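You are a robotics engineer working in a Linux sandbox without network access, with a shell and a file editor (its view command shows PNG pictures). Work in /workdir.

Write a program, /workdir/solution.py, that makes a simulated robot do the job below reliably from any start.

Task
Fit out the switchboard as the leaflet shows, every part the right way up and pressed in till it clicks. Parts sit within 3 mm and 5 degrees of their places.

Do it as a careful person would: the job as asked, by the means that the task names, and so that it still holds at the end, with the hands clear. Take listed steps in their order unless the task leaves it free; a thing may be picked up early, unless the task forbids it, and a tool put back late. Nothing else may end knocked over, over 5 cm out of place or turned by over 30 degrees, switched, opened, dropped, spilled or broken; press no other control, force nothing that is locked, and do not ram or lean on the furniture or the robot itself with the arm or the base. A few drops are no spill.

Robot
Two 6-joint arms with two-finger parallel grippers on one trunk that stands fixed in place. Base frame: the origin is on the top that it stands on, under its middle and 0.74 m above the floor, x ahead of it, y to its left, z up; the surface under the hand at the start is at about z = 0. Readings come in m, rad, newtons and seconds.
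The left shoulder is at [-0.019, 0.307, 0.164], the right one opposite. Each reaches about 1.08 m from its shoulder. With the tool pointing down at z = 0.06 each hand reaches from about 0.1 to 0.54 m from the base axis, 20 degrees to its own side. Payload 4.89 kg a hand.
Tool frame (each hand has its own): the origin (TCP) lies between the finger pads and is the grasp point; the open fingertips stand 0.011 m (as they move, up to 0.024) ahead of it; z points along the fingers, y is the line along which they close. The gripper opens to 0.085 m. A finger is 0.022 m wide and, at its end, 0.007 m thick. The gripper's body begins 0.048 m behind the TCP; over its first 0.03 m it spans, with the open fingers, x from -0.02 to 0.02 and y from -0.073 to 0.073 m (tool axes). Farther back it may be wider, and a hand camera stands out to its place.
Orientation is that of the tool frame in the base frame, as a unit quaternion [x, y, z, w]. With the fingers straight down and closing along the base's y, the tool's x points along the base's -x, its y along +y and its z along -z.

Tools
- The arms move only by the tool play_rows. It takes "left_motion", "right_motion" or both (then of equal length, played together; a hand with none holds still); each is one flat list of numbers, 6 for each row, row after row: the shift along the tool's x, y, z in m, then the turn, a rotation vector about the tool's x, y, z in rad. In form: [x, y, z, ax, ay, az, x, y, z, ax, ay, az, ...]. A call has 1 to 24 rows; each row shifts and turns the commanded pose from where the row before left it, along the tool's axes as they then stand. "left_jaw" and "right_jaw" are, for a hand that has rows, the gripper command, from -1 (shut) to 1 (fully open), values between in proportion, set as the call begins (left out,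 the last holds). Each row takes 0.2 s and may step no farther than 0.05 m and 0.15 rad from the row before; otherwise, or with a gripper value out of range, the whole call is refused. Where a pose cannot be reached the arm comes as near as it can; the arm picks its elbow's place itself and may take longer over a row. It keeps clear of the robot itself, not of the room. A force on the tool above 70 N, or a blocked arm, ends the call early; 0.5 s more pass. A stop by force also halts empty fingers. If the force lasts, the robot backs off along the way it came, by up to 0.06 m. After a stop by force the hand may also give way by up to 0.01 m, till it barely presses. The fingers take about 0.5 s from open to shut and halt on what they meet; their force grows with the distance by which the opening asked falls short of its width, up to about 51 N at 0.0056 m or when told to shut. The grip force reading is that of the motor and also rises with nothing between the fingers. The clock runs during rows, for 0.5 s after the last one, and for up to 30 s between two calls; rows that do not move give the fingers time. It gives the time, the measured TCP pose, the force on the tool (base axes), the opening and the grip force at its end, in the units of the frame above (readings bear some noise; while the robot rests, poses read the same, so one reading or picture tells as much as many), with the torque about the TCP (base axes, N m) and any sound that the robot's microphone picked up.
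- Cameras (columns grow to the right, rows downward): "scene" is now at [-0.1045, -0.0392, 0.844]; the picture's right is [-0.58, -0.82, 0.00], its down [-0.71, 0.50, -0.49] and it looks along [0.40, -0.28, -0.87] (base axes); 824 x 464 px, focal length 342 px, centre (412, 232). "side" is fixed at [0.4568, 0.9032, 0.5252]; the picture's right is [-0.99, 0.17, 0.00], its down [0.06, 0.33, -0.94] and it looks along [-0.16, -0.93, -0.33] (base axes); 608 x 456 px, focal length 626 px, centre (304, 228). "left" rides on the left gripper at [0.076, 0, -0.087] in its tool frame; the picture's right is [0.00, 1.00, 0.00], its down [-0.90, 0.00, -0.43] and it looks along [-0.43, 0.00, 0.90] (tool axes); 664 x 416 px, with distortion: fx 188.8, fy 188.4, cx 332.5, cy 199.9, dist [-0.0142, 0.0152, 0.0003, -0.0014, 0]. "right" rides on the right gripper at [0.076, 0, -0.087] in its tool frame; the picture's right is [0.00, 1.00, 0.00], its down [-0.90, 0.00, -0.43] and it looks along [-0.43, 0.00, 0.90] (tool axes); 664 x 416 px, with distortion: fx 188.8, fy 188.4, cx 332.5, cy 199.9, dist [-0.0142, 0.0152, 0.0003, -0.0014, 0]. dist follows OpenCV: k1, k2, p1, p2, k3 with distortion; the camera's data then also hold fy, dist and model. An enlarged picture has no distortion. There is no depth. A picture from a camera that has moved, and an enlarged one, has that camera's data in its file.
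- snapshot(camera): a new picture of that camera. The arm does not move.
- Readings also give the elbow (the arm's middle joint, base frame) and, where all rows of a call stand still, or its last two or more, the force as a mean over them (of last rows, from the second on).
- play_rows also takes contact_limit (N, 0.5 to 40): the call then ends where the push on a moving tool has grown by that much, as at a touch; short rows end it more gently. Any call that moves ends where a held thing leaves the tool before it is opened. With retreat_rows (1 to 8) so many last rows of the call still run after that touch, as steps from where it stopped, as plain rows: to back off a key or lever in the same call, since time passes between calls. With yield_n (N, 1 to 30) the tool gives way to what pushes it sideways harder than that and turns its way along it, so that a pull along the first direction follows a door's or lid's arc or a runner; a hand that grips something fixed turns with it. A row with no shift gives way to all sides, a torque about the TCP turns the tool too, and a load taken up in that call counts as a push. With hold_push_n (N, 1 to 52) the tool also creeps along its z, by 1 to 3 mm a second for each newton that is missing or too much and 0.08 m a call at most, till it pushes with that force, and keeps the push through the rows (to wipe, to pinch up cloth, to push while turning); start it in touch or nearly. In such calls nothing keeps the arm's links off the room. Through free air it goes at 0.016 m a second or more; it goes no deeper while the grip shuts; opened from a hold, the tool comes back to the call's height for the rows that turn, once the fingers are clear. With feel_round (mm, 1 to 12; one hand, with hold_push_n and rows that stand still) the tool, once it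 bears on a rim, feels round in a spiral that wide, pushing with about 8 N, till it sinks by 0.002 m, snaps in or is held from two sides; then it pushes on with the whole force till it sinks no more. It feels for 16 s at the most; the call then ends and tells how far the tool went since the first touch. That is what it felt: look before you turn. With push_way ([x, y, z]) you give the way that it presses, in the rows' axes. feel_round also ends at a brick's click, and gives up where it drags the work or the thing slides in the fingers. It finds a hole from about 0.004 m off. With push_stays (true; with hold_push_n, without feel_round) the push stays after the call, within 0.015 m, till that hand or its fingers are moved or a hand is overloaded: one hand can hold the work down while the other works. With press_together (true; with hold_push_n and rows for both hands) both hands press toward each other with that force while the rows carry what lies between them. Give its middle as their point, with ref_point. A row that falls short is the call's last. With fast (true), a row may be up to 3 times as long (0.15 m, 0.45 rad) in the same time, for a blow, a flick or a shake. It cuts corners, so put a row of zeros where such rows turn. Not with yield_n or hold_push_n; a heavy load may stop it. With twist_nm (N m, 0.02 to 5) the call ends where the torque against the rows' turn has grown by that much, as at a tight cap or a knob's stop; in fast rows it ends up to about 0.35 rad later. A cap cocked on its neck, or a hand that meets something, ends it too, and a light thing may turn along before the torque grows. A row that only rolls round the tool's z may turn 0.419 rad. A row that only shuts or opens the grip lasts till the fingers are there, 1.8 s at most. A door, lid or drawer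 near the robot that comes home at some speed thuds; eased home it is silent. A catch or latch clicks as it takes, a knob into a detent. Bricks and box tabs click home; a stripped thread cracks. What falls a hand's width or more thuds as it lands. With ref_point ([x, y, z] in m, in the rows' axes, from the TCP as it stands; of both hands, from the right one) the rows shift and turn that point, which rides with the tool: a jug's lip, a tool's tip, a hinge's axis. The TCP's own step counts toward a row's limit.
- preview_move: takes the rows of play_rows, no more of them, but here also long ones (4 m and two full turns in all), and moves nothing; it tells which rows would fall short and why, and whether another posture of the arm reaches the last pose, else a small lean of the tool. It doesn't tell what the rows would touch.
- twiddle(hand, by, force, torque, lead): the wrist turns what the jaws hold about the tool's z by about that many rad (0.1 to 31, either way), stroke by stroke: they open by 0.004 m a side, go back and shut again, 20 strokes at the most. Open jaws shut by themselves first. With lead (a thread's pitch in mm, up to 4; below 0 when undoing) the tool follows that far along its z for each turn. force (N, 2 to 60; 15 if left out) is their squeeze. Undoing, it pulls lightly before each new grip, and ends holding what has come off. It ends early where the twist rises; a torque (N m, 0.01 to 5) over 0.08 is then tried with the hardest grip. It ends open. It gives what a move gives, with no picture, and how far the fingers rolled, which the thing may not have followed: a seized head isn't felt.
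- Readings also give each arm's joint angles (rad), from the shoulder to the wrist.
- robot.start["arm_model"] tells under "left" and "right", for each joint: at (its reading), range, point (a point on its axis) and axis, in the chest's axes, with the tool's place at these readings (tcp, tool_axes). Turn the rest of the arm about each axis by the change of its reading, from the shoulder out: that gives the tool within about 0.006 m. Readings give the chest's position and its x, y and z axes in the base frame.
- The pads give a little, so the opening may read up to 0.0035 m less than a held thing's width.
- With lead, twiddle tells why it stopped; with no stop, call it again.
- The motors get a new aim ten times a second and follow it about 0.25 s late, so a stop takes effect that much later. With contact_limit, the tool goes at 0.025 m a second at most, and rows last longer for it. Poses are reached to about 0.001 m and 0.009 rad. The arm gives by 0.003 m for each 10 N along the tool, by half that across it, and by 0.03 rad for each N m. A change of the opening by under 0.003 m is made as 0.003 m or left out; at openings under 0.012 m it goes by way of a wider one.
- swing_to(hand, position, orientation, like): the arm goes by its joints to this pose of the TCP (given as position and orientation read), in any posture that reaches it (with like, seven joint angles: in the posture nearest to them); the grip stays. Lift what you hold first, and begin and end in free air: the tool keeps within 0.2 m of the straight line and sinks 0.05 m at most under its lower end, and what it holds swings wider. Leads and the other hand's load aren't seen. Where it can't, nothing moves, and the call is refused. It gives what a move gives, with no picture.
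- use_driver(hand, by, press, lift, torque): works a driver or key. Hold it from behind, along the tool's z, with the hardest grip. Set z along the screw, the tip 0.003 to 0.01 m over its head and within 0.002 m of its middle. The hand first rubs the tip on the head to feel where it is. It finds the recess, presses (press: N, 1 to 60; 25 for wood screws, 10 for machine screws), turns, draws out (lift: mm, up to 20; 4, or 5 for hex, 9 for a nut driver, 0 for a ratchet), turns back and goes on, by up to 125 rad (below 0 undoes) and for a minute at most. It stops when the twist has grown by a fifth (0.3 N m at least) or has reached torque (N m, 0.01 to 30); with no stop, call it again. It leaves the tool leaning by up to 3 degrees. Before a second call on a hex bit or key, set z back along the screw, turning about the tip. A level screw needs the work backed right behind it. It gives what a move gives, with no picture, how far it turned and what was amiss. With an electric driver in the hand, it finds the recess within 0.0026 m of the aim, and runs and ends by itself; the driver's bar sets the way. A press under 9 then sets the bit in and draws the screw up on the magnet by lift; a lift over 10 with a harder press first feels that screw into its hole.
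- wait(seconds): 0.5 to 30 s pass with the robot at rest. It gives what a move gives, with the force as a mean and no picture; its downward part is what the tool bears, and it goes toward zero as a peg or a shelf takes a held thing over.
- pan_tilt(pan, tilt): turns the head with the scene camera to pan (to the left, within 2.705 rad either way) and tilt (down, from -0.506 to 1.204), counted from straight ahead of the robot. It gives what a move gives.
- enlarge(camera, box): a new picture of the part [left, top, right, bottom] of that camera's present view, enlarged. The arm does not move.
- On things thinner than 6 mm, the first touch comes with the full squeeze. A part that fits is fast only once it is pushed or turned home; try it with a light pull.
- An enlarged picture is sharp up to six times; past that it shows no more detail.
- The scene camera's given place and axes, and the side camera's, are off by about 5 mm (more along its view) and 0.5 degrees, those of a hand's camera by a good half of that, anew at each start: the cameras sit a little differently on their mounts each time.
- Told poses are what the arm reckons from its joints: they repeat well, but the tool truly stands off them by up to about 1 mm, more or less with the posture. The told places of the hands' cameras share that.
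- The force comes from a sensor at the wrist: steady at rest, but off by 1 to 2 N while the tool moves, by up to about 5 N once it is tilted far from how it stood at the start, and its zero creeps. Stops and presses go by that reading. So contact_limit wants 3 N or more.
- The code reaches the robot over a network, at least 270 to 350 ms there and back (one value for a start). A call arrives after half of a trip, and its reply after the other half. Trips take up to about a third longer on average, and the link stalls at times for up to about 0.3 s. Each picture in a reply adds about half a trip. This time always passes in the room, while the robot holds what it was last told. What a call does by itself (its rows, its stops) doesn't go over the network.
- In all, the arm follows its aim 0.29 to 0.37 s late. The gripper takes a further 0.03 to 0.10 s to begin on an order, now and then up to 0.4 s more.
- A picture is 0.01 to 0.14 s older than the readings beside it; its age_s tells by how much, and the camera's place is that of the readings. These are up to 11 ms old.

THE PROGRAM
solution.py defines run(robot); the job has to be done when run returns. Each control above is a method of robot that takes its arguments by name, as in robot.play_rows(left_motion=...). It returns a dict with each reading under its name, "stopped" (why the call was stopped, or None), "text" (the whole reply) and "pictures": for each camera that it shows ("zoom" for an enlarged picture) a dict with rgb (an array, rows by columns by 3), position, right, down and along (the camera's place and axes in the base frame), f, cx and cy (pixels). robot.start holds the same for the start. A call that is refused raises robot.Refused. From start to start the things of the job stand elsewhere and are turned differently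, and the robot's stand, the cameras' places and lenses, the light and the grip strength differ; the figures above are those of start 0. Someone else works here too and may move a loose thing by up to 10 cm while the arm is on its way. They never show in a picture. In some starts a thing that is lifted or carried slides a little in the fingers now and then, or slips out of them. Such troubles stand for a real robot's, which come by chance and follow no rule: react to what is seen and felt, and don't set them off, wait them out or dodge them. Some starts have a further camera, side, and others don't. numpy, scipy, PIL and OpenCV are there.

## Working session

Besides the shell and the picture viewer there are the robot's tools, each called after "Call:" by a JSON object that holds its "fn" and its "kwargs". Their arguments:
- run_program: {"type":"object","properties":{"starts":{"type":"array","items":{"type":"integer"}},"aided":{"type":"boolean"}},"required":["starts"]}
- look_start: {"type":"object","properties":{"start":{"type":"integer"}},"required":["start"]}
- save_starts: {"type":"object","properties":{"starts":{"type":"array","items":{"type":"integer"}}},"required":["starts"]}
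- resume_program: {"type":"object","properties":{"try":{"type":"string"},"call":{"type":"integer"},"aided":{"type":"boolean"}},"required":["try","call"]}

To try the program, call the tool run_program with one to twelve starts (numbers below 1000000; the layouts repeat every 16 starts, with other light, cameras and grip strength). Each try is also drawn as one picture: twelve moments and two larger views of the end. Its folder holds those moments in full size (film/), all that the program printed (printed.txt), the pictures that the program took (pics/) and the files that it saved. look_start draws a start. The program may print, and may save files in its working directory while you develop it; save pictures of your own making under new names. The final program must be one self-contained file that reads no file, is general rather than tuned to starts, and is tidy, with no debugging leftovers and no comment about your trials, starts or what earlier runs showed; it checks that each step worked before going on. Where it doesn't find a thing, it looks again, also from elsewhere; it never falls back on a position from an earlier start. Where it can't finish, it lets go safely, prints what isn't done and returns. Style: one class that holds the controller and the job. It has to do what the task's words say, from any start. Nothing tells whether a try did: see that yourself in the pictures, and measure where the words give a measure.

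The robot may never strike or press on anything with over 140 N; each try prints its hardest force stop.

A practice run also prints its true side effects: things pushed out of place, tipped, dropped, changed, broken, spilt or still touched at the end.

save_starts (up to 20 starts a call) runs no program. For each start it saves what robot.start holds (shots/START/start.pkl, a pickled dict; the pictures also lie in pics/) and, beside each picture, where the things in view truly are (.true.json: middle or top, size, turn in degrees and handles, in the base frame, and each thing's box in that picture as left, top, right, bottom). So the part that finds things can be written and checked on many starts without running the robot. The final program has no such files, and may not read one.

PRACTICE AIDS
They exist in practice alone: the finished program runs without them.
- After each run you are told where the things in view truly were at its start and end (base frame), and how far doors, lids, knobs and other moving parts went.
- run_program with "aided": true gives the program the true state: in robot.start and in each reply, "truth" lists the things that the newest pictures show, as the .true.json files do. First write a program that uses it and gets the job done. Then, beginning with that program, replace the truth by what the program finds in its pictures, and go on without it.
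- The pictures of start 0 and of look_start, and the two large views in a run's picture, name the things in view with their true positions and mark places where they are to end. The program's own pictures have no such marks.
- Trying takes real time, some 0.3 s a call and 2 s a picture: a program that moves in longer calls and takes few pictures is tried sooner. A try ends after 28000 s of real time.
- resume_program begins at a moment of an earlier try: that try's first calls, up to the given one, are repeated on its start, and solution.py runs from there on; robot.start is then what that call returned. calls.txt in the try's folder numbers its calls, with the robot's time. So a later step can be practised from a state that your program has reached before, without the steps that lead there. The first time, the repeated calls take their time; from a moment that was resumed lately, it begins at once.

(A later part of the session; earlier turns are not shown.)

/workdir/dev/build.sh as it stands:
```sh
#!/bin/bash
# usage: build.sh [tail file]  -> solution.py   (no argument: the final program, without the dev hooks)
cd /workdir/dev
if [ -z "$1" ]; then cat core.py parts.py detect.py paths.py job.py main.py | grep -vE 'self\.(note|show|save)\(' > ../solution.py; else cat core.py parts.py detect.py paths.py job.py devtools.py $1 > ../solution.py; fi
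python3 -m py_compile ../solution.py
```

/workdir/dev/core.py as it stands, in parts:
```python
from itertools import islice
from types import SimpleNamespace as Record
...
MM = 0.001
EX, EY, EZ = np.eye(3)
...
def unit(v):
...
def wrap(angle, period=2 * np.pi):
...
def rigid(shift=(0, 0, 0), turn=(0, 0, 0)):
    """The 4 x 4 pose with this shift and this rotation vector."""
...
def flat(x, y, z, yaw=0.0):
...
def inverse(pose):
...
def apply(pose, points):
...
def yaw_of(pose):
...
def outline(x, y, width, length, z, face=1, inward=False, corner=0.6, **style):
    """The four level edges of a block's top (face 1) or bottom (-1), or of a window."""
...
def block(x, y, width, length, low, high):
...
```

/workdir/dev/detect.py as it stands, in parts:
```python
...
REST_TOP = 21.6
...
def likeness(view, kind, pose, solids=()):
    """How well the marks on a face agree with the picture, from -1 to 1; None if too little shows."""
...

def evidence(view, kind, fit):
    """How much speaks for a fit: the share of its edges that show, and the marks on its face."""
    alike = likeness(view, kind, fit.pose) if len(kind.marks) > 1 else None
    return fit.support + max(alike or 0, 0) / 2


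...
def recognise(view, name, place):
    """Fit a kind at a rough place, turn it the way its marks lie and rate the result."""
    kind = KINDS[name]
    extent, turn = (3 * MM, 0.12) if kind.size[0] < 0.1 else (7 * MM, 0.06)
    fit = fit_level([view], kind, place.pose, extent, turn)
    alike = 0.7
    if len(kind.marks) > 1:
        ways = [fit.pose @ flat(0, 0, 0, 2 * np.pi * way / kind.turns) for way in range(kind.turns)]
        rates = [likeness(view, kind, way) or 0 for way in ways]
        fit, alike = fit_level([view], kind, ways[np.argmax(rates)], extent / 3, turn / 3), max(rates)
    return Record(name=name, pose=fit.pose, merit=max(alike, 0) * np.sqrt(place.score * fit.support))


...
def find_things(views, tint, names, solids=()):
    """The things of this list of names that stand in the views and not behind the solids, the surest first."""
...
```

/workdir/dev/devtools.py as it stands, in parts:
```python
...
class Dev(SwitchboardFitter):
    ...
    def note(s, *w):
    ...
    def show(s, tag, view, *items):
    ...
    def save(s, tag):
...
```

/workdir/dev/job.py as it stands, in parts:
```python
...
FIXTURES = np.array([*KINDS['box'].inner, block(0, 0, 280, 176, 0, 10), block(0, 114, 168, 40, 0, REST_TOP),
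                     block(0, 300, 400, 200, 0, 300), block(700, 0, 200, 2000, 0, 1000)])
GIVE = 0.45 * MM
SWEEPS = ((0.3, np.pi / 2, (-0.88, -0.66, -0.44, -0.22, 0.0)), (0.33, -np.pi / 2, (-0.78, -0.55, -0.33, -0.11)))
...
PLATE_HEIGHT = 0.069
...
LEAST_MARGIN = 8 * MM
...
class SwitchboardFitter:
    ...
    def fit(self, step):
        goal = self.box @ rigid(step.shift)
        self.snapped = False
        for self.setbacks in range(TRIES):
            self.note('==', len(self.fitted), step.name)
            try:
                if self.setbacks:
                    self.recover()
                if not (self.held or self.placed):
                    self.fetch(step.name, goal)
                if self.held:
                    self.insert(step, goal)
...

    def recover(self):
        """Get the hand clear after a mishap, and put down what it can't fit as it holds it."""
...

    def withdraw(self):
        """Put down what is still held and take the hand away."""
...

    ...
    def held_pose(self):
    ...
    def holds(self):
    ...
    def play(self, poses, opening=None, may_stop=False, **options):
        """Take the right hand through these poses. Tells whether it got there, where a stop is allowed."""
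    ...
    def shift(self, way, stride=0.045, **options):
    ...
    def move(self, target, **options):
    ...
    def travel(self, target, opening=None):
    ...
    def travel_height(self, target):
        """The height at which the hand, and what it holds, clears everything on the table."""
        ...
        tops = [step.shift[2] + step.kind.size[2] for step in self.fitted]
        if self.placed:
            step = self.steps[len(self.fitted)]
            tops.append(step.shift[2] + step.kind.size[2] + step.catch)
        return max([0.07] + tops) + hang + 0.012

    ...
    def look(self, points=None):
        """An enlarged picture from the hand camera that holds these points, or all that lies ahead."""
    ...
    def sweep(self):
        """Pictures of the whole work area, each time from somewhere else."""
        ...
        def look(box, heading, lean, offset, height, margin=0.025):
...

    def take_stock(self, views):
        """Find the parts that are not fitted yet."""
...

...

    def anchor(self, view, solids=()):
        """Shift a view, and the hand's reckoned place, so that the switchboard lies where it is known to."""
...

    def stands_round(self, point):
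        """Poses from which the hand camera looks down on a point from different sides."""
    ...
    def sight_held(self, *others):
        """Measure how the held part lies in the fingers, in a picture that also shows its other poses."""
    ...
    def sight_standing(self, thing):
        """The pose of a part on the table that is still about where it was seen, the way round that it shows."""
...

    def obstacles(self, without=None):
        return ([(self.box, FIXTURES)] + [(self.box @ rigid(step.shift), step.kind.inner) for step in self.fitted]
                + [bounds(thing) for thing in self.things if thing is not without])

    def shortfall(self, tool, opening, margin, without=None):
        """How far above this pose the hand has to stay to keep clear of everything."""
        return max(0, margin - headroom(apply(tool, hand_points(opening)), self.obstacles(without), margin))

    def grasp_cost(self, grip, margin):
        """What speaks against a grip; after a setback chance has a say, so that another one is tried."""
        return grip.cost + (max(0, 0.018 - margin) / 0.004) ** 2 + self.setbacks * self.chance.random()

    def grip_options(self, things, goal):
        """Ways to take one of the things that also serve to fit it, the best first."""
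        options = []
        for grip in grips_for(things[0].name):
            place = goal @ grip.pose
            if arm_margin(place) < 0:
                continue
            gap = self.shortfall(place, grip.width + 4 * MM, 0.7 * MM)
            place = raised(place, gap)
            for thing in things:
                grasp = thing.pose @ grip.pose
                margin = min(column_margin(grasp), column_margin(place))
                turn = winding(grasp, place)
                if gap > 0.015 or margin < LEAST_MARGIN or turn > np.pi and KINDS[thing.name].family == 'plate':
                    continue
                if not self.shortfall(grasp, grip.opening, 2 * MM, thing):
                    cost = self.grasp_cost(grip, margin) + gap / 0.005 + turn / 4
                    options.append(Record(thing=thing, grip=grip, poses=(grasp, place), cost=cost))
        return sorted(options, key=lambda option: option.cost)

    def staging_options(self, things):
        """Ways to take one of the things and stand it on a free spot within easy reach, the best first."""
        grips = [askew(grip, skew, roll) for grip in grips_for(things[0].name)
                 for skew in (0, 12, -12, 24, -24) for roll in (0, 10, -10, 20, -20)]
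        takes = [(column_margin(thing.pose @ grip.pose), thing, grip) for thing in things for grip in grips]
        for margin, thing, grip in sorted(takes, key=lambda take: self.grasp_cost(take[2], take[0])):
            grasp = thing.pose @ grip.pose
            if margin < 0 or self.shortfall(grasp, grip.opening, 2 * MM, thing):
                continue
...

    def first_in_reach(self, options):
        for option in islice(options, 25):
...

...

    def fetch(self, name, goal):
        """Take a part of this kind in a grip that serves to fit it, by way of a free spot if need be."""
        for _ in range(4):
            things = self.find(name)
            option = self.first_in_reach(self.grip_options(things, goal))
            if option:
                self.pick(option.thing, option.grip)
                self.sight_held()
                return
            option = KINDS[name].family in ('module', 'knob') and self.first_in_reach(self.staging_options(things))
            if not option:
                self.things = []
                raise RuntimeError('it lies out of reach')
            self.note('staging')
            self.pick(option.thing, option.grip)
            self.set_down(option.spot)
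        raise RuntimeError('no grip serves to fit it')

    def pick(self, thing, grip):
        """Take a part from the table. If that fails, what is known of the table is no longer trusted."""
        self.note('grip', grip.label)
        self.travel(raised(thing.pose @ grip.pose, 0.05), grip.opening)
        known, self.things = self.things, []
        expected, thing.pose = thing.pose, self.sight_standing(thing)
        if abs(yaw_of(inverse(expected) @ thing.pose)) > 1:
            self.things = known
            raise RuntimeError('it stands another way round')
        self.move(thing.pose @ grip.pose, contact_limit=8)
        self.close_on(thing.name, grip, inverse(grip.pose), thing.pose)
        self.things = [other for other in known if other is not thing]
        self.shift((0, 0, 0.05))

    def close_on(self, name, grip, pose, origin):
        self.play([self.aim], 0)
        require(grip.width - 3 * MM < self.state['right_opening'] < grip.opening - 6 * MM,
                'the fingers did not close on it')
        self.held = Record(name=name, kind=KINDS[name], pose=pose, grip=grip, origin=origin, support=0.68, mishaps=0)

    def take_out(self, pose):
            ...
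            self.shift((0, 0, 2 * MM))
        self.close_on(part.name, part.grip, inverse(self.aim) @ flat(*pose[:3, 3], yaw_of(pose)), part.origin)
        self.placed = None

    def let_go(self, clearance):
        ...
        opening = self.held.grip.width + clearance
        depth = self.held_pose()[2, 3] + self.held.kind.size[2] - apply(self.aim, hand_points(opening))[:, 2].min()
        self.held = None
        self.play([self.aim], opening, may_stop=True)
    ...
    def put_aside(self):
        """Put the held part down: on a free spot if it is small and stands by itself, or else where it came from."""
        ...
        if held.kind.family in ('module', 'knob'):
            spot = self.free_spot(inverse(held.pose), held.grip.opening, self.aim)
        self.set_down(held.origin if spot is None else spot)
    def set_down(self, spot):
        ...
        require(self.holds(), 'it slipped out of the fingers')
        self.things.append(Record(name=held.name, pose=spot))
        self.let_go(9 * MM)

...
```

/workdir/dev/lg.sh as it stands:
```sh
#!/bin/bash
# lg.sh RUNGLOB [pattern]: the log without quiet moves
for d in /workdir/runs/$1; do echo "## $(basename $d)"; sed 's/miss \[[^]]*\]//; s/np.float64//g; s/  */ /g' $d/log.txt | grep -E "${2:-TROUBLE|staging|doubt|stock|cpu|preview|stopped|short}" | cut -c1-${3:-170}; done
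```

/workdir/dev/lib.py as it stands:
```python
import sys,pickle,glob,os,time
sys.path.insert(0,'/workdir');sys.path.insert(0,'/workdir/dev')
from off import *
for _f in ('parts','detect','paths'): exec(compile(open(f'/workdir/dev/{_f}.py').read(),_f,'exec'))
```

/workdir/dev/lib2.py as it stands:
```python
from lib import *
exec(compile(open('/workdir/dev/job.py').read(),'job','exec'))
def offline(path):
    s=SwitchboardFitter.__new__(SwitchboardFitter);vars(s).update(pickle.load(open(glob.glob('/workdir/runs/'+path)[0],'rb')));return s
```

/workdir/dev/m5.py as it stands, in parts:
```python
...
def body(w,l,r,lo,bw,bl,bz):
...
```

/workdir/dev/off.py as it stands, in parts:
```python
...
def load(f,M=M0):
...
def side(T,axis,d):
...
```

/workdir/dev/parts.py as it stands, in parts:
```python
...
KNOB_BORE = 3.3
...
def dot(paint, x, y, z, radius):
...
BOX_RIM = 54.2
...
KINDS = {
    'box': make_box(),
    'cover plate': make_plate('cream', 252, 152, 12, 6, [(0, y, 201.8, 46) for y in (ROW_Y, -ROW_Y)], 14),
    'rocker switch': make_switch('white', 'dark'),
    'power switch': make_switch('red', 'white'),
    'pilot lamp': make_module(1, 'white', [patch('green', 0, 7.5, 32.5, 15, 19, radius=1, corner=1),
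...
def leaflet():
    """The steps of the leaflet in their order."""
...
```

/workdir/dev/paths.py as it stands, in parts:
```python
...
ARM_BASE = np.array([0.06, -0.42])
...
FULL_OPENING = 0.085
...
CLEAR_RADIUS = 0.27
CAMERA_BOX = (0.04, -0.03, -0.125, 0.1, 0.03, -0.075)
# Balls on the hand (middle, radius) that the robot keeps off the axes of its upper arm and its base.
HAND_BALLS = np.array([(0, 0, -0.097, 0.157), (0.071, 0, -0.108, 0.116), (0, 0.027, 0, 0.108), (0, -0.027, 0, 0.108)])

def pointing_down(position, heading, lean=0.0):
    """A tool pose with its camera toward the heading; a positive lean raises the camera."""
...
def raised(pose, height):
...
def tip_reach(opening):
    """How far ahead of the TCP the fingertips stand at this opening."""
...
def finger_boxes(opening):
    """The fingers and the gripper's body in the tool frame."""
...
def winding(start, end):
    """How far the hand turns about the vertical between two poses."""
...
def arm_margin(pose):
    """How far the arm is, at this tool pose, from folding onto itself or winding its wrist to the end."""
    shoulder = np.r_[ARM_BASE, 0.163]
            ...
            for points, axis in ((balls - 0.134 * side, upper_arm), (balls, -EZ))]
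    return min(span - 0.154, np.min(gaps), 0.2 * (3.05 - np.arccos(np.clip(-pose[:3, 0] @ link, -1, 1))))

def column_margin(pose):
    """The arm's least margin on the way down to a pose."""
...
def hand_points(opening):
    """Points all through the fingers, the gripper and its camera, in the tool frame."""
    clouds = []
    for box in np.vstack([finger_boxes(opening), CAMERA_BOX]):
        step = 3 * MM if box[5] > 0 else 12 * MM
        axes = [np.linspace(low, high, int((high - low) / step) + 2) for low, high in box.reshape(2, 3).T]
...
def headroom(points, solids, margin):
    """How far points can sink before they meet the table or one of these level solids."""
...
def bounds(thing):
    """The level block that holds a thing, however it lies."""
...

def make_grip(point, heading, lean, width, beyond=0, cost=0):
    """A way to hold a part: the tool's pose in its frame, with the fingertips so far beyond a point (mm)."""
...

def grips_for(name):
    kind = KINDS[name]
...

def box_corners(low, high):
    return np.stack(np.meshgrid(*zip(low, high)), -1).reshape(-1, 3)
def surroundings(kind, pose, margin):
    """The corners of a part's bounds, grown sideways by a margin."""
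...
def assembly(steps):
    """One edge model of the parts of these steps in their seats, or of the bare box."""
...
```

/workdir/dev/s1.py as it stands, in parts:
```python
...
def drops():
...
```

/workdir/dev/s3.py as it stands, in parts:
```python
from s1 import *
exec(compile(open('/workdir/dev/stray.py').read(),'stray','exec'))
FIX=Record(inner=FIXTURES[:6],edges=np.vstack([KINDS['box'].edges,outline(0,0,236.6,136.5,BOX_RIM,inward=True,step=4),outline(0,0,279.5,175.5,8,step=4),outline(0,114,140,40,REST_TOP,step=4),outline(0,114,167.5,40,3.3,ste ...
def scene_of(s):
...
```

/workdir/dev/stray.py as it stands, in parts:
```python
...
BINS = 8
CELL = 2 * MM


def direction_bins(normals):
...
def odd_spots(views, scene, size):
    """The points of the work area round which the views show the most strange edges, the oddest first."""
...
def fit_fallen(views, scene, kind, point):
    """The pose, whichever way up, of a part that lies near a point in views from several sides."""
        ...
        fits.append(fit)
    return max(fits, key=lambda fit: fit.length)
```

View /workdir/tmp/a.png

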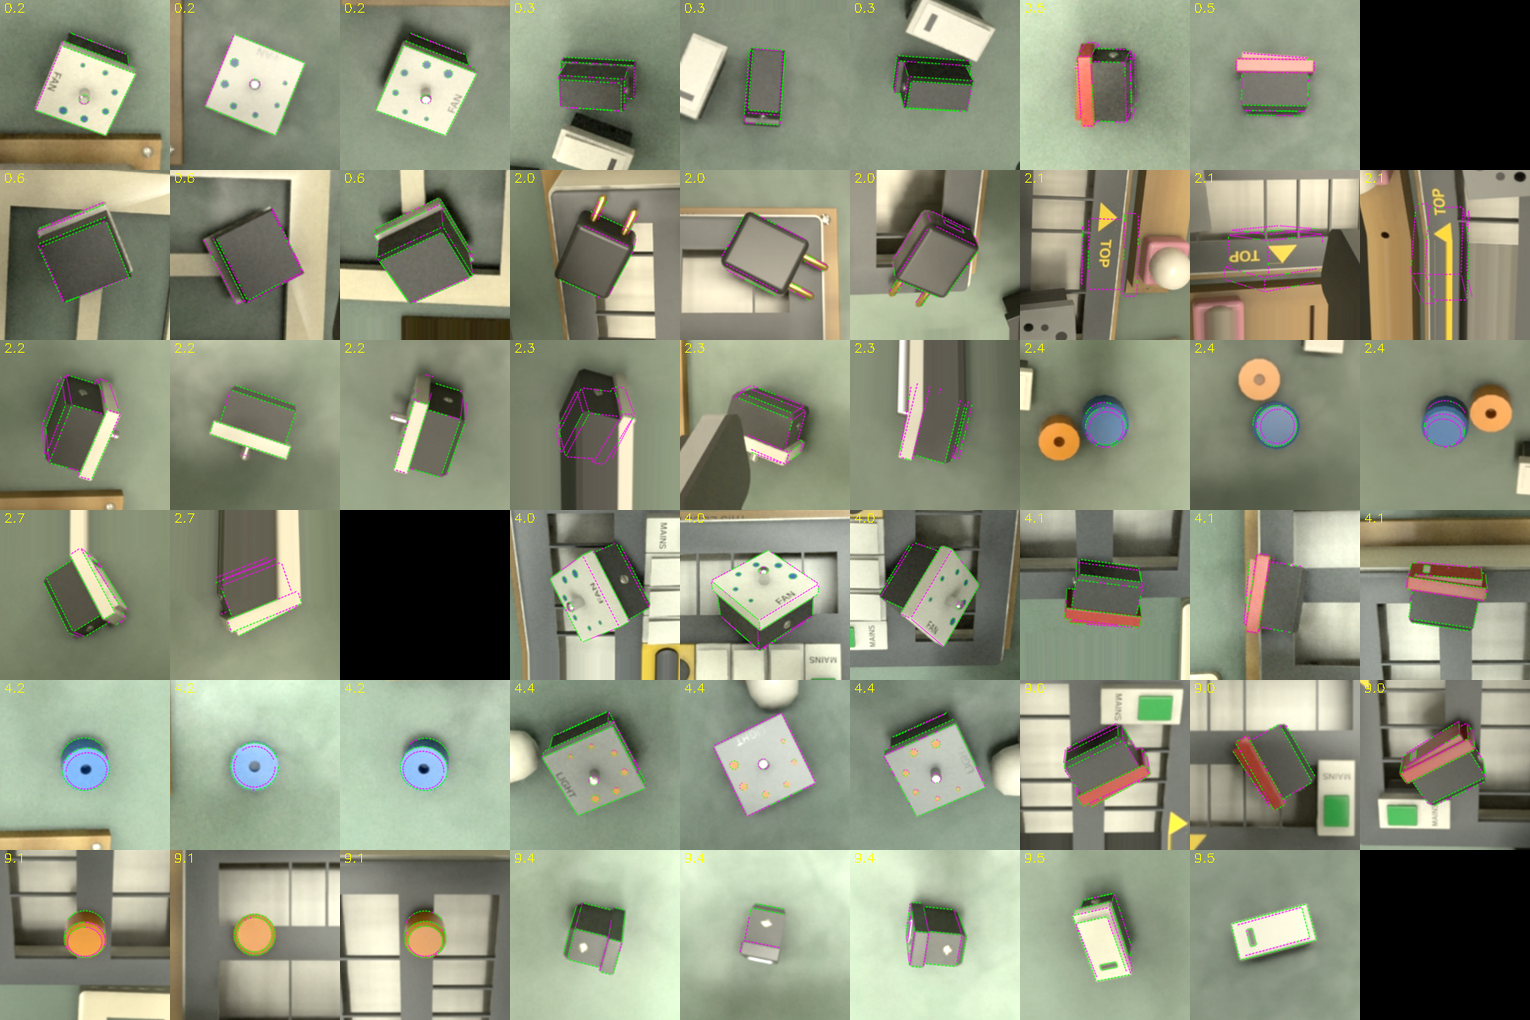

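```bash
cd /workdir/dev
grep -h ' found ' ../runs/029*/log.txt ../runs/028*/log.txt | awk '{print $NF}' | sort -n | awk '{a[NR]=$1} END{print NR, a[1],a[2],a[3],a[5],a[10],a[20],a[int(NR/2)]}'; grep -h ' found ' ../runs/029*/log.txt ../runs/028*/log.txt | awk '$NF<0.5' | cut -c1-80 | head -12; ./lg.sh '02[89]*' 'stock' | grep -v '##' | awk '{print $(NF-2)-$NF}' | sort | uniq -c; grep -l 'hardest press of base' ../runs/029*/log.txt
cat > s5.py <<'E'
from s3 import *
P=pickle.load(open('/workdir/tmp/fallen.pkl','rb'))
for tag,name,point,s,views,truth in drops():
    if tag not in P or tag in ('2.1','2.3'): continue
    board=[(s.box, block(0, 0, 244, 144, 0, 66)[None])]
    th=[t for t in find_things(views,s.tint,[name]*2,board) if np.linalg.norm((t.pose-P[tag])[:2,3])<0.04]
    kind=KINDS[name];ex=''
    if kind.family=='knob':
        und=Record(size=kind.size,marks=[kind.marks[0],dot('black',0,0,16,KNOB_BORE)])
        ex=[[round(likeness(v,und,t.pose) or 0,2) for v in views] for t in th or [Record(pose=P[tag])]]
    print(tag,name,round(P[tag][2,2],2),[round(t.merit,2) for t in th],ex)
E
python3 s5.py
```

```text
634 0.22 0.23 0.25 0.25 0.27 0.28 0.61
[20 37] found blue knob [333.02  98.77   0.01] -90 0.49
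[20 37] found dimmer [255.26 106.67  -0.08] -112 0.43
[20 37] found orange knob [ 393.09 -857.84    0.  ] -90 0.42
[20 37] found night light [ 386.31 -441.54   21.55] -90 0.33
[20 37] found grid frame [ 324.58 -109.1    -0.03] -88 0.29
[20 36] found fan regulator [90.56 27.65  0.05] -86 0.49
[20 36] found blue knob [292.83  57.12   0.  ] -90 0.43
[20 36] found orange knob [ 384.43 -827.73   -0.  ] -90 0.37
[20 36] found grid frame [ 328.21 -123.62   -0.11] -93 0.29
[20 36] found night light [ 386.76 -441.71   21.58] -90 0.28
[184 336] found power switch [ 293.01 -838.9     0.01] -73 0.47
[184 336] found phone adaptor [ 387.09 -358.36   21.62] -90 0.44
     11 -1
      4 -2
      3 -3
     28 0
0.2 fan regulator 1.0 [np.float64(0.68)] 
0.3 charging port -1.0 [] 
0.5 power switch -0.07 [] 
0.6 white socket -0.99 [] 
2.0 phone adaptor -0.03 [] 
2.2 fan regulator -0.02 [] 
2.4 orange knob 0.99 [np.float64(0.45)] [[0.47, 0.88, 0.39]]
2.7 rocker switch 0.04 [] 
4.0 fan regulator 0.69 [] 
4.1 power switch 0.06 [] 
4.2 blue knob 1.0 [np.float64(0.46)] [[0.64, 0.84, 0.71]]
4.4 dimmer 1.0 [np.float64(0.53)] 
9.0 power switch 0.04 [] 
9.1 orange knob 1.0 [] [[0.02, 0.06, 0.01]]
9.4 charging port 0.18 [] 
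9.5 rocker switch 1.0 [np.float64(0.7)] 
```

```bash
cd /workdir/dev; cat > s6.py <<'E'
import glob,re,collections
from lib2 import *
for d in sorted(glob.glob('/workdir/runs/02[89]*')+glob.glob('/workdir/runs/030*')):
    found=[];n=0;out=[]
    for l in open(d+'/log.txt'):
        m=re.match(r'\[(\d+) \d+\] found (.*?) \[',l)
        if m: found.append(m[2])
        m=re.match(r'\[(\d+) \d+\] stock (\d+) of (\d+)',l)
        if m:
            names=[s.name for s in leaflet()][20-int(m[3]):]
            miss=collections.Counter(names)-collections.Counter(found);found=[]
            out.append(f'{m[1]}:'+(','.join(miss.elements()) or 'ok'))
    print(d[-11:],' | '.join(out))
E
python3 s6.py; grep -h ' found ' ../runs/029*/log.txt ../runs/028*/log.txt | awk '$NF<0.36' | awk '{print $4,$5}' | sort | uniq -c
```

```text
028_start17 20:ok | 172:dimmer,blue knob | 212:ok | 552:night light | 562:night light | 570:night light
028_start23 20:ok
028_start24 20:ok
028_start25 20:ok
028_start26 20:ok
028_start27 20:ok | 600:night light | 610:night light | 618:night light
028_start28 20:ok
028_start29 20:ok
028_start30 20:ok | 319:ok
028_start31 20:ok
028_start35 20:ok
028_start37 20:ok | 34:fan regulator,dimmer | 176:ok
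029_start19 20:ok | 674:night light | 684:night light | 693:night light
029_start33 20:ok | 184:fan regulator,dimmer,blue knob | 194:ok | 209:fan regulator,dimmer,blue knob | 219:ok | 234:fan regulator,dimmer,blue knob | 244:ok
029_start36 20:ok | 176:ok
029_start38 20:ok
029_start40 20:ok
029_start41 30:grey socket | 311:ok
029_start43 20:ok
029_start45 20:ok | 33:fan regulator,dimmer | 105:ok | 124:fan regulator,dimmer | 145:night light
/030_start0 29:ok
/030_start2 29:ok | 240:rocker switch,fan regulator,dimmer,grey socket,blue knob,orange knob,phone adaptor
/030_start4 29:ok | 354:fan regulator,power switch,night light
/030_start9 29:ok
      1 blue knob
     22 grid frame
     32 night light
```

```bash
cd /workdir/dev; cp job.py job_030.py; cp paths.py paths_030.py; python3 - <<'E'
import re
def sub(path, old, new, count=1):
    t=open(path).read(); assert t.count(old)>=1,(path,old); assert count==0 or t.count(old)==count,(path,old,t.count(old)); open(path,'w').write(t.replace(old,new))
# ---- detect
sub('detect.py','''def evidence(view, kind, fit):''','''def shows_bore(view, kind, pose):
    """Whether a part that was fitted as standing is a knob on its head."""
    underside = Record(size=kind.size, marks=[kind.marks[0], dot('black', 0, 0, 16, KNOB_BORE)])
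    return kind.family == 'knob' and (likeness(view, underside, pose) or 0) > 0.3


def evidence(view, kind, fit):''')
sub('detect.py','''    alike = 0.7
''','''    alike = 0 if shows_bore(view, kind, fit.pose) else 0.7
''')
sub('detect.py','''    return fit.support + max(alike or 0, 0) / 2''','''    return fit.support + max(alike or 0, 0) / 2 - shows_bore(view, kind, fit.pose)''')
# ---- stray
sub('stray.py','''    return max(fits, key=lambda fit: fit.length)
''','''    best = max(fits, key=lambda fit: fit.length)
    if kind.family == 'knob':
        over = rigid(kind.size * EZ, np.pi * EX)
        best.pose = best.pose @ over if best.pose[2, 2] < -0.7 else best.pose
        if best.pose[2, 2] > 0.7 and np.mean([shows_bore(view, kind, best.pose) for view in views]) >= 0.5:
            best.pose = best.pose @ over
        best.pose = best.pose @ flat(0, 0, 0, np.arctan2(best.pose[2, 1], best.pose[2, 0]))
    return best
''')
sub('stray.py','''CELL = 2 * MM
''','''CELL = 2 * MM
LEAST_SHARE = 0.53
''')
# ---- paths
sub('paths.py','''CAMERA_BOX = (0.04, -0.03, -0.125, 0.1, 0.03, -0.075)
''','''CAMERA_BOX = (0.04, -0.03, -0.125, 0.1, 0.03, -0.075)
WRIST_BOX = (-0.042, -0.042, -0.29, 0.042, 0.042, -0.14)
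''')
sub('paths.py','''np.vstack([finger_boxes(opening), CAMERA_BOX]):
        step = 3 * MM if box[5] > 0 else 12 * MM''','''np.vstack([finger_boxes(opening), CAMERA_BOX, WRIST_BOX]):
        step = 3 * MM if box[5] > 0 else 12 * MM if box[5] > -0.1 else 30 * MM''')
sub('paths.py','''    """How far the arm is, at this tool pose, from folding onto itself or winding its wrist to the end."""''',
'''    """How far the arm is, at this tool pose, from folding up, from the table or from its wrist's end stop."""''')
sub('paths.py','''    return min(span - 0.154, np.min(gaps), 0.2 * (3.05 - np.arccos(np.clip(-pose[:3, 0] @ link, -1, 1))))''',
'''    return min(span - 0.154, np.min(gaps), forearm_end[2] + shoulder[2] - 0.11,
               0.2 * (3.05 - np.arccos(np.clip(-pose[:3, 0] @ link, -1, 1))))''')
t=open('paths.py').read()
a=t.index('def make_grip'); b=t.index('def grips_for')
t=t[:a]+'''def standing(pose):
    return pose[2, 2] > 0.99


def resting_ways(thing):
    """Poses on the table to put a part down in, the best first: upright, or else on one of its sides."""
    kind = KINDS[thing.name]
    turns = [np.zeros(3)] if kind.family != 'plug' else []
    if not standing(thing.pose):
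        turns += [sign * np.pi / 2 * axis for axis in ((EX, EY) if kind.family == 'plug' else (EY, EX)) for sign in (1, -1)]
    for turn in turns:
        corners = surroundings(kind, rigid(turn=turn), 0)
        yield rigid(-np.r_[corners.mean(0)[:2], corners[:, 2].min()], turn)


def slant(tool):
    """What speaks against a leaning hand, twice as much where its camera is on the low side."""
    return (np.degrees(np.arccos(np.clip(-tool[2, 2], -1, 1))) / 20) ** 2 * (2 if tool[2, 0] < 0 else 1)


def make_grip(point, heading, lean, width, beyond=0, cost=0):
    """A way to hold a part: the tool's pose in its frame, with the fingertips so far beyond a point (mm)."""
    point = np.array(point) * MM
    pose = pointing_down(point, np.radians(heading), np.radians(lean))
    pose = pose @ rigid((0, 0, beyond * MM - tip_reach(width * MM)))
    return Record(pose=pose, point=point, across=pose[:3, 1], width=width * MM, opening=(width + 9) * MM, cost=cost,
                  label=(heading, lean, *point[:2] / MM))


def altered(grip, **changes):
    return Record(**{**vars(grip), **changes})


def askew(grip, up, skew, roll):
    """A hold at a slant (degrees) to the part's sides, good enough to shift it."""
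    turn = np.radians(skew * up + roll * np.cross(up, grip.across))
    return altered(grip, pose=rigid(grip.point, turn) @ rigid(-grip.point) @ grip.pose,
                   label=(*grip.label, skew, roll),
                   opening=grip.opening + 0.4 * MM * (abs(skew) + abs(roll)), cost=grip.cost + abs(skew) / 6 + abs(roll) / 3)


'''+t[b:]
t=t.replace('''def box_corners''','''def grips_all_round(name):
    """Ways to hold a small part from any side; from below, a module is held by its body."""
    kind = KINDS[name]
    width, length, height = kind.size / MM
    for lean in range(-176, 177, 8):
        for way in range(0, 360, 45 if kind.family == 'knob' else 90):
            span = width if way % 180 else length
            if kind.family != 'module':
                yield make_grip((0, 0, 8 if kind.family == 'knob' else 0.85 * kind.marks[0].corners[0, 2] / MM - 4.5), way, lean, span, 4)
            elif abs(lean) < 100:
                yield make_grip((0, 0, 26), way, lean, span, 5)
            else:
                yield make_grip((0, 0, 9), way, lean, span - (1.9 if way % 180 else 7), 4)


def box_corners''')
open('paths.py','w').write(t)
# ---- job
sub('job.py','''GIVE = 0.45 * MM''','''FIXTURE_EDGES = Record(inner=FIXTURES[:6], edges=np.vstack([
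    KINDS['box'].edges, outline(0, 0, 236.6, 136.5, BOX_RIM, inward=True, step=4), outline(0, 0, 279.5, 175.5, 8, step=4),
    outline(0, 114, 140, 40, REST_TOP, step=4), outline(0, 114, 167.5, 40, 3.3, step=4)]))
GIVE = 0.45 * MM''')
sub('job.py','''                    self.recover()''','''                    self.recover(goal)''')
t=open('job.py').read()
a=t.index('    def recover'); b=t.index('    def withdraw')
t=t[:a]+'''    def recover(self, goal):
        """Get the hand clear after a mishap, and put down what it can't fit as it holds it."""
        self.play([self.aim], may_stop=True)
        lost = bool(self.held and not self.holds())
        if lost:
            at_seat = np.linalg.norm((self.held_pose() - goal)[:2, 3]) < 0.02
            self.held, self.placed, self.things = None, self.held if at_seat else None, []
        if not self.held:
            self.play([self.aim], max(self.state['right_opening'] + 4 * MM, 0.02), may_stop=True)
        plate = self.held and self.held.kind.family == 'plate'
        height = PLATE_HEIGHT - self.held_pose()[2, 3] if plate else self.travel_height(self.aim) - self.aim[2, 3]
        self.shift((max(height, 0) + 0.05 * lost) * EZ, may_stop=True)
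        if self.held:
            self.held.mishaps += 1
            if self.held.mishaps > 2:
                self.put_aside()

'''+t[b:]
a=t.index('    def take_stock'); b=t.index('    def anchor')
t=t[:a]+'''    def missing(self):
        """The names of the parts that are neither fitted nor known to lie anywhere."""
        names = [step.name for step in self.steps[len(self.fitted):]]
        for thing in self.things:
            names.remove(thing.name)
        return names

    def take_stock(self, views):
        """Find the parts that stand on the table."""
        self.things = []
        board = [(self.box, block(0, 0, 244, 144, 0, 66)[None])]
        self.things = find_things(views, self.tint, self.missing(), board)
        for thing in self.things:
            kind = KINDS[thing.name]
            if kind.turns == 1:
                turn = yaw_of(inverse(thing.pose) @ self.box)
                thing.pose = thing.pose @ flat(0, 0, 0, turn - wrap(turn, np.pi) * (kind.family != 'knob'))
        for thing in self.things: self.note('found', thing.name, thing.pose[:3, 3] * 1e3, round(np.degrees(yaw_of(thing.pose))), round(thing.merit, 2))
        self.note('stock', len(self.things), self.missing())

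    def known_scene(self):
        """The edges that the known things account for, and the solids behind which nothing is sought."""
        plates = [thing for thing in self.things if KINDS[thing.name].family == 'plate']
        return Record(box=self.box,
                      models=[(FIXTURE_EDGES, self.box), (assembly(self.fitted), self.box),
                              *[(KINDS[plate.name], plate.pose) for plate in plates]],
                      solids=[(self.box, FIXTURES[6:]), (flat(*ARM_BASE, 0), block(0, 0, 170, 170, 0, 220)[None]),
                              *[bounds(thing) for thing in self.things if KINDS[thing.name].family != 'plate']])

    def hunt(self, views):
        """Look closely at whatever is odd in the views, for missing parts that have fallen over."""
        self.save(f'hunt{self.calls:04d}')
        for spot in odd_spots(views, self.known_scene(), 0.045):
            names = [name for name in dict.fromkeys(self.missing()) if KINDS[name].family != 'plate'][:3]
            if not names:
                return
            close = []
            for pose in self.stands_round(spot.point):
                self.travel(pose, FULL_OPENING)
                close.append(self.look(spot.point + box_corners((-0.08, -0.08, -0.02), (0.08, 0.08, 0.02))))
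            if len(close) < 2:
                continue
            scene = self.known_scene()
            fits = {name: fit_fallen(close, scene, KINDS[name], spot.point) for name in names}
            name = max(names, key=lambda name: fits[name].length)
            fit = fits[name]
            if fit.length > 0:
                again = fit_fallen(close, scene, KINDS[name], apply(fit.pose, KINDS[name].size * EZ / 2))
                fit = max(fit, again, key=lambda fit: fit.length)
            self.note('odd', spot.point * 1e3, round(spot.oddness, 2), name, fit.pose[:3, 3] * 1e3, fit.pose[:3, 2], round(fit.share, 2), round(fit.length * 1e3))
            for view in close: self.show('odd', view, (KINDS[name].all_round, fit.pose))
            if fit.share > LEAST_SHARE:
                self.things.append(Record(name=name, pose=fit.pose))

    def look_for(self, name):
        """Look the table over, twice if a part is missing, and then hunt for that."""
        views = self.sweep()
        self.take_stock(views)
        for _ in range(2):
            if self.missing():
                views += self.sweep()
                self.take_stock(views)
            if self.missing():
                self.hunt(views)
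            if any(thing.name == name for thing in self.things):
                return
        raise LookupError(f'no {name} is to be seen')

    def find(self, name):
        """The parts to take one of next: one that lies on the switchboard or has fallen over, or else all of this kind."""
        if all(thing.name != name for thing in self.things):
            self.look_for(name)
        for thing in self.things:
            on_board = (np.abs(apply(inverse(self.box), thing.pose[:3, 3])[:2]) < KINDS['box'].size[:2] / 2).all()
            if on_board or thing.name == name and not standing(thing.pose):
                return [thing]
        return [thing for thing in self.things if thing.name == name]

'''+t[b:]
a=t.index('    def obstacles'); b=t.index('    def first_in_reach')
t=t[:a]+'''    def obstacles(self, without=None):
        solids = [(self.box, FIXTURES)] + [bounds(thing) for thing in self.things if thing is not without]
        for step in self.fitted:
            seated = Record(name=step.name, pose=self.box @ rigid(step.shift))
            solids.append(bounds(seated) if step.kind.family == 'plate' else (seated.pose, step.kind.inner))
        return solids

    def shortfall(self, tool, opening, margin, without=None):
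        """How far above this pose the hand has to stay to keep clear of everything."""
        return max(0, margin - headroom(apply(tool, hand_points(opening)), self.obstacles(without), margin))

    def grips_on(self, thing):
        """The grips that suit the way a part lies."""
        if standing(thing.pose):
            return grips_for(thing.name)
        grips = []
        for grip in grips_all_round(thing.name):
            grasp = thing.pose @ grip.pose
            if grasp[2, 2] < -0.35 and abs(grasp[2, 1]) < 0.65:
                lift = self.shortfall(grasp, grip.opening, 2.1 * MM, thing)
                if lift < 7 * MM:
                    grips.append(altered(grip, pose=inverse(thing.pose) @ raised(grasp, lift), cost=lift / (3 * MM)))
        return grips

    def grasp_cost(self, grip, margin, *tools):
        """What speaks against a grip; after a setback chance has a say, so that another one is tried."""
        return (grip.cost + np.mean([slant(tool) for tool in tools]) + (max(0, 0.018 - margin) / 0.004) ** 2
                + self.setbacks * self.chance.random())

    def grip_options(self, things, goal):
        """Ways to take one of the things that also serve to fit it, the best first."""
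        options = []
        for grip in self.grips_on(things[0]):
            place = goal @ grip.pose
            if place[2, 2] > -0.4 or arm_margin(place) < 0:
                continue
            gap = self.shortfall(place, grip.width + 4 * MM, 0.7 * MM)
            place = raised(place, gap)
            for thing in things:
                grasp = thing.pose @ grip.pose
                margin = min(column_margin(grasp), column_margin(place))
                turn = winding(grasp, place)
                if gap > 0.015 or margin < LEAST_MARGIN or turn > np.pi and KINDS[thing.name].family == 'plate':
                    continue
                if not self.shortfall(grasp, grip.opening, 2 * MM, thing):
                    cost = self.grasp_cost(grip, margin, grasp, place) + gap / 0.005 + turn / 4
                    options.append(Record(thing=thing, grip=grip, poses=(grasp, place), cost=cost))
        return sorted(options, key=lambda option: option.cost)

    def staging_options(self, things):
        """Ways to take one of the things and put it on a free spot within easy reach, the best first."""
        grips = self.grips_on(things[0])
        for way in resting_ways(things[0]):
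            takes = []
            for grip in grips:
                if apply(way @ grip.pose, hand_points(grip.opening))[:, 2].min() < 2 * MM:
                    continue
                for thing, skew, roll in product(things, (0, 12, -12, 24, -24), (0, 10, -10, 20, -20)):
                    hold = askew(grip, thing.pose[2, :3], skew, roll)
                    margin = column_margin(thing.pose @ hold.pose)
                    if margin > 0:
                        takes.append((self.grasp_cost(hold, margin, thing.pose @ grip.pose, way @ grip.pose), thing, hold))
            for _, thing, grip in sorted(takes, key=lambda take: take[0])[:150]:
                grasp = thing.pose @ grip.pose
                if not self.shortfall(grasp, grip.opening, 2 * MM, thing):
                    spot = self.free_spot(way, grip.pose, grip.opening, thing.pose)
                    if spot is not None:
                        yield Record(thing=thing, grip=grip, spot=spot, poses=(grasp, spot @ grip.pose))

    def free_spot(self, way, tool, opening, near):
        """The nearest pose on the free table in which the hand can put down a part that it holds like this."""
        spots = [self.box @ flat(x, y, 0) for x in (-0.3, -0.25, -0.2, 0.2, 0.25, 0.3) for y in (0.03, 0.07, 0.11)]
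        spots = [spot for spot in sorted(spots, key=lambda spot: np.linalg.norm(spot[:2, 3] - near[:2, 3]))
                 if headroom(spot[None, :3, 3], self.obstacles(), 0.05) > -MM]
        yaws = np.radians([0, 45, -45, 90, -90, 135, -135, 180])
        for yaw, spot in product(yaws if standing(way) else self.chance.permutation(yaws), spots):
            pose = spot @ flat(0, 0, 0, yaw) @ way
            if column_margin(pose @ tool) > 0.015 and not self.shortfall(pose @ tool, opening, 2 * MM):
                return pose
        return None

'''+t[b:]
a=t.index('    def fetch'); b=t.index('    def close_on')
t=t[:a]+'''    def fetch(self, name, goal):
        """Take a part of this kind in a grip that serves to fit it, by way of a free spot if need be."""
        for _ in range(4):
            things = self.find(name)
            family = KINDS[things[0].name].family
            ready = things[0].name == name and (standing(things[0].pose) or family == 'plug')
            option = ready and self.first_in_reach(self.grip_options(things, goal))
            if option:
                self.pick(option.thing, option.grip)
                self.sight_held()
                return
            option = family != 'plate' and self.first_in_reach(self.staging_options(things))
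            if not option:
                self.things = []
                raise RuntimeError('it lies out of reach')
            self.note('staging', option.spot[:3, 3] * 1e3, option.spot[:3, 2])
            self.pick(option.thing, option.grip)
            self.set_down(option.spot)
        raise RuntimeError('no grip serves to fit it')

    def pick(self, thing, grip):
        """Take a part from where it lies. If that fails, what is known of the table is no longer trusted."""
        self.note('grip', grip.label)
        across = thing.pose[:3, :3] @ grip.across
        self.travel(rigid(0.05 * unit(EZ - across[2] * across)) @ thing.pose @ grip.pose, grip.opening)
        known, self.things = self.things, []
        if standing(thing.pose):
            expected, thing.pose = thing.pose, self.sight_standing(thing)
            if abs(yaw_of(inverse(expected) @ thing.pose)) > 1:
                self.things = known
                raise RuntimeError('it stands another way round')
        if not standing(thing.pose): self.show('lying', self.look(surroundings(KINDS[thing.name], thing.pose, 20 * MM)), (KINDS[thing.name].all_round, thing.pose))
        self.move(thing.pose @ grip.pose, contact_limit=8)
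        self.close_on(thing.name, grip, inverse(grip.pose), thing.pose)
        self.things = [other for other in known if other is not thing]
        self.shift((0, 0, 0.05))

'''+t[b:]
t=t.replace('''        depth = self.held_pose()[2, 3] + self.held.kind.size[2] - apply(self.aim, hand_points(opening))[:, 2].min()
''','''        top = surroundings(self.held.kind, self.held_pose(), 0)[:, 2].max()
        depth = top - apply(self.aim, hand_points(opening))[:, 2].min()
''')
t=t.replace('''spot = self.free_spot(inverse(held.pose), held.grip.opening, self.aim)''','''spot = self.free_spot(np.eye(4), inverse(held.pose), held.grip.opening, self.aim)''')
t=t.replace('''        self.things.append(Record(name=held.name, pose=spot))
''','''        sure = standing(spot) and standing(held.origin)
        self.things = [*self.things, Record(name=held.name, pose=spot)] if sure else []
''')
t=t.replace('''        if self.placed:
            step = self.steps[len(self.fitted)]
            tops.append''','''        tops += [bounds(thing)[1][0, 5] for thing in self.things]
        if self.placed:
            step = self.steps[len(self.fitted)]
            tops.append''')
open('job.py','w').write(t)
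sub('core.py','from itertools import islice','from itertools import islice, product')
sub('build.sh','paths.py job.py','paths.py stray.py job.py',0)
sub('lib.py',"'paths')","'paths','stray')")
E
sed -n 1,30p off.py | head -20
```

```text
import pickle,sys,glob,os
sys.path.insert(0,'/workdir/dev');sys.path.insert(0,'/workdir')
from core import *
from mont import mont
np.set_printoptions(precision=2,suppress=True,linewidth=170)
M0=np.eye(4);M0[:3,:3]=np.c_[[0,1,0],[-np.cos(np.radians(25.5)),0,-np.sin(np.radians(25.5))],[-np.sin(np.radians(25.5)),0,np.cos(np.radians(25.5))]];M0[:3,3]=[0.0767,0,-0.087]
def load(f,M=M0):
    p=pickle.load(open(f,'rb'))
    C=np.eye(4);C[:3,:3]=Rotation.from_matrix(np.c_[p['right'],p['down'],p['along']]).as_matrix();C[:3,3]=p['position']
    tool=C@inverse(M0);tool[:3,3]=(tool[:3,3]+p['tool'][0])/2
    return Record(raw=p['rgb'],image=cv2.GaussianBlur(p['rgb'].astype(np.float32),(0,0),0.8),f=p['f'],centre=np.array([p['cx'],p['cy']]),tool=tool,pose=tool@M,solids=[],name=os.path.basename(f))
def draw(v,model,pose,solids=(),img=None,k=2,reach=0.5):
    if img is None:
        img=cv2.resize(np.clip((v.raw/255.)**0.7*255,0,255).astype(np.uint8),None,fx=k,fy=k,interpolation=cv2.INTER_CUBIC)
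    s=match_edges(v,model,pose,solids,reach*MM)
    if len(s.points):
        e=edge_errors(v,s,pose)
        for p,st,w,ee in zip(s.pixels,s.stride,s.weight,e):
            a=((p-st*0.25+0.5)*k-0.5)*16;b=((p+st*0.25+0.5)*k-0.5)*16
            cv2.line(img,tuple(a.astype(int)),tuple(b.astype(int)),(0,255,0) if w>0.2 and abs(ee)<0.25*MM else (255,0,255),1,cv2.LINE_AA,4)
```

```bash
cd /workdir/dev; python3 - <<'E'
def sub(path, old, new, count=1):
    t=open(path).read(); assert t.count(old)>=1,(path,old); assert count==0 or t.count(old)==count,(path,old,t.count(old)); open(path,'w').write(t.replace(old,new))
sub('job.py','''            at_seat = np.linalg.norm((self.held_pose() - goal)[:2, 3]) < 0.02
''','''            at_seat = self.held.chances > 0 and np.linalg.norm((self.held_pose() - goal)[:2, 3]) < 0.02
''')
sub('job.py','''            self.held.mishaps += 1
            if self.held.mishaps > 2:
                self.put_aside()''','''            self.held.chances -= 1
            if self.held.chances <= 0:
                self.put_aside()''')
sub('job.py','''                self.pick(option.thing, option.grip)
                self.sight_held()''','''                self.pick(option.thing, option.grip, 3)
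                self.sight_held()''')
sub('job.py','''            self.pick(option.thing, option.grip)
            self.set_down''','''            self.pick(option.thing, option.grip, 0)
            self.set_down''')
sub('job.py','''    def pick(self, thing, grip):
        """Take a part from where it lies. If that fails, what is known of the table is no longer trusted."""''','''    def pick(self, thing, grip, chances):
        """Take a part, with so many chances to fit it. If that fails, what is known of the table is no longer trusted."""''')
sub('job.py','''inverse(grip.pose), thing.pose)
''','''inverse(grip.pose), thing.pose, chances)
''')
sub('job.py','def close_on(self, name, grip, pose, origin):','def close_on(self, name, grip, pose, origin, chances):')
sub('job.py','support=0.68, mishaps=0)','support=0.68, chances=chances)')
sub('job.py','''yaw_of(pose)), part.origin)''','''yaw_of(pose)), part.origin, 3)''')
sub('s3.py',"exec(compile(open('/workdir/dev/stray.py').read(),'stray','exec'))\n","")
E
cat p9.py; cat > s7.py <<'E'
from s1 import *
P=pickle.load(open('/workdir/tmp/fallen.pkl','rb'))
for tag,name,point,s,views,truth in drops():
    if tag not in P or tag in ('2.1','2.3','2.4'): continue
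    s.steps=leaflet();s.fitted=s.steps[:len(s.fitted)];s.setbacks=0
    pose=P[tag]
    if tag=='4.2': pose=pose@rigid(KINDS[name].size*EZ,np.pi*EX)
    th=Record(name=name,pose=pose);s.things.append(th);goal=s.box@rigid([st for st in s.steps if st.name==name][-1].shift)
    t=time.time();out=''
    deg=lambda T:round(np.degrees(np.arccos(-T[2,2]))*np.sign(T[2,0]+1e-9))
    if standing(pose) or KINDS[name].family=='plug':
        o=s.grip_options([th],goal);out=f'direct {len(o)} '+str([(x.grip.label[:2],deg(x.poses[0])) for x in o[:2]])
    if not standing(pose):
        o=list(islice(s.staging_options([th]),3));out+=f' staging {len(s.grips_on(th))} '+str([(x.grip.label[:2]+x.grip.label[4:],deg(x.poses[0]),deg(x.poses[1]),(x.spot[:3,3]*1e3).round().tolist(),round(x.spot[2,2])) for x in o[:1]])
    print(tag,name,(pose[:3,3]*1e3).round(),round(pose[2,2],2),'%.0fs'%(time.time()-t),out,flush=True)
E
python3 s7.py
```

```text
from lib2 import *
from p8 import parts
for run,st,name in (('029_start19','11','rocker switch'),('029_start45','01','pilot lamp'),('028_start37','11','rocker switch')):
    s=offline(f'{run}/state_{st}.pkl');s.setbacks=0
    th=min((t for t in s.things if t.name==name),key=lambda t:np.linalg.norm(t.pose[:2,3]-ARM_BASE));print(run,th.pose[:2,3])
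    o=[]
    for g0 in grips_for(name):
        for sk in (0,12,-12,24,-24,36,-36):
            for ro in (0,10,-10,20,-20):
                g=askew(g0,sk,ro);T=th.pose@g.approach;m=column_margin(T)
                if m>0 and not s.shortfall(T,g.opening,2*MM,th): o.append((round(m*1e3),tuple(int(x) for x in g.label),T))
    o.sort(key=lambda x:-x[0])
    for lim in ((0,0),(12,0),(0,10),(24,0),(12,10),(0,20),(36,0),(24,10),(24,20)):
        b=[x for x in o if abs(x[1][4])<=lim[0] and abs(x[1][5])<=lim[1]][:3];print(' ',lim,[x[:2] for x in b])
    if 'pilot' in name:
        for x in [x for x in o if x[1][4:]==(0,0)][:6]: print(x[:2],*parts(x[2]))
0.2 fan regulator [ 313. -215.   -1.] 1.0 0s direct 28 [((0, 0), 0), ((180, 0), 0)]
0.3 charging port [207. -53.  30.] -1.0 1s  staging 26 []
0.5 power switch [391. -79.  11.] -0.07 0s  staging 27 [((180, 72, 0, 0), -22, 72, [304.0, -150.0, 0.0], 1)]
0.6 white socket [ 337. -609.   42.] -0.99 1s  staging 45 [((0, 160, 0, 0), -14, 70, [359.0, -150.0, 22.0], 0)]
2.0 phone adaptor [ 238. -296.   70.] -0.03 1s direct 0 [] staging 36 [((270, 104, 0, 0), 12, 14, [293.0, -209.0, 10.0], 0)]
2.2 fan regulator [ 312. -193.   21.] -0.02 1s  staging 16 [((0, -88, 0, 0), 3, 2, [322.0, -99.0, 22.0], 0)]
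2.7 rocker switch [ 360. -907.    8.] 0.04 0s  staging 16 [((0, 64, 0, 0), -24, 64, [342.0, -199.0, -0.0], 1)]
4.0 fan regulator [ 266. -445.   62.] 0.69 1s  staging 52 [((90, 64, 0, 0), 38, 64, [343.0, -300.0, 0.0], 1)]
4.1 power switch [ 282. -593.   68.] 0.06 1s  staging 30 [((0, 56, 0, 0), -31, 56, [303.0, -300.0, 0.0], 1)]
4.2 blue knob [ 342. -309.   18.] -1.0 2s  staging 76 [((0, 152, 0, 0), -28, 62, [349.0, -195.0, 14.0], 0)]
4.4 dimmer [354. -71.  -0.] 1.0 0s direct 32 [((0, 0), 1), ((180, 0), -1)]
9.0 power switch [ 274. -432.   68.] 0.04 0s  staging 17 [((0, 72, 0, 0), -16, 72, [342.0, -300.0, 0.0], 1)]
9.1 orange knob [ 268. -576.   58.] 1.0 0s direct 16 [((90, 0), 1), ((135, 0), 1)]
9.4 charging port [355. -50.  18.] 0.18 0s  staging 27 [((270, -24, 0, 0), 56, -24, [382.0, -200.0, 0.0], 1)]
9.5 rocker switch [ 387. -184.    0.] 1.0 0s direct 13 [((270, 8), 8), ((270, 16), 16)]
```

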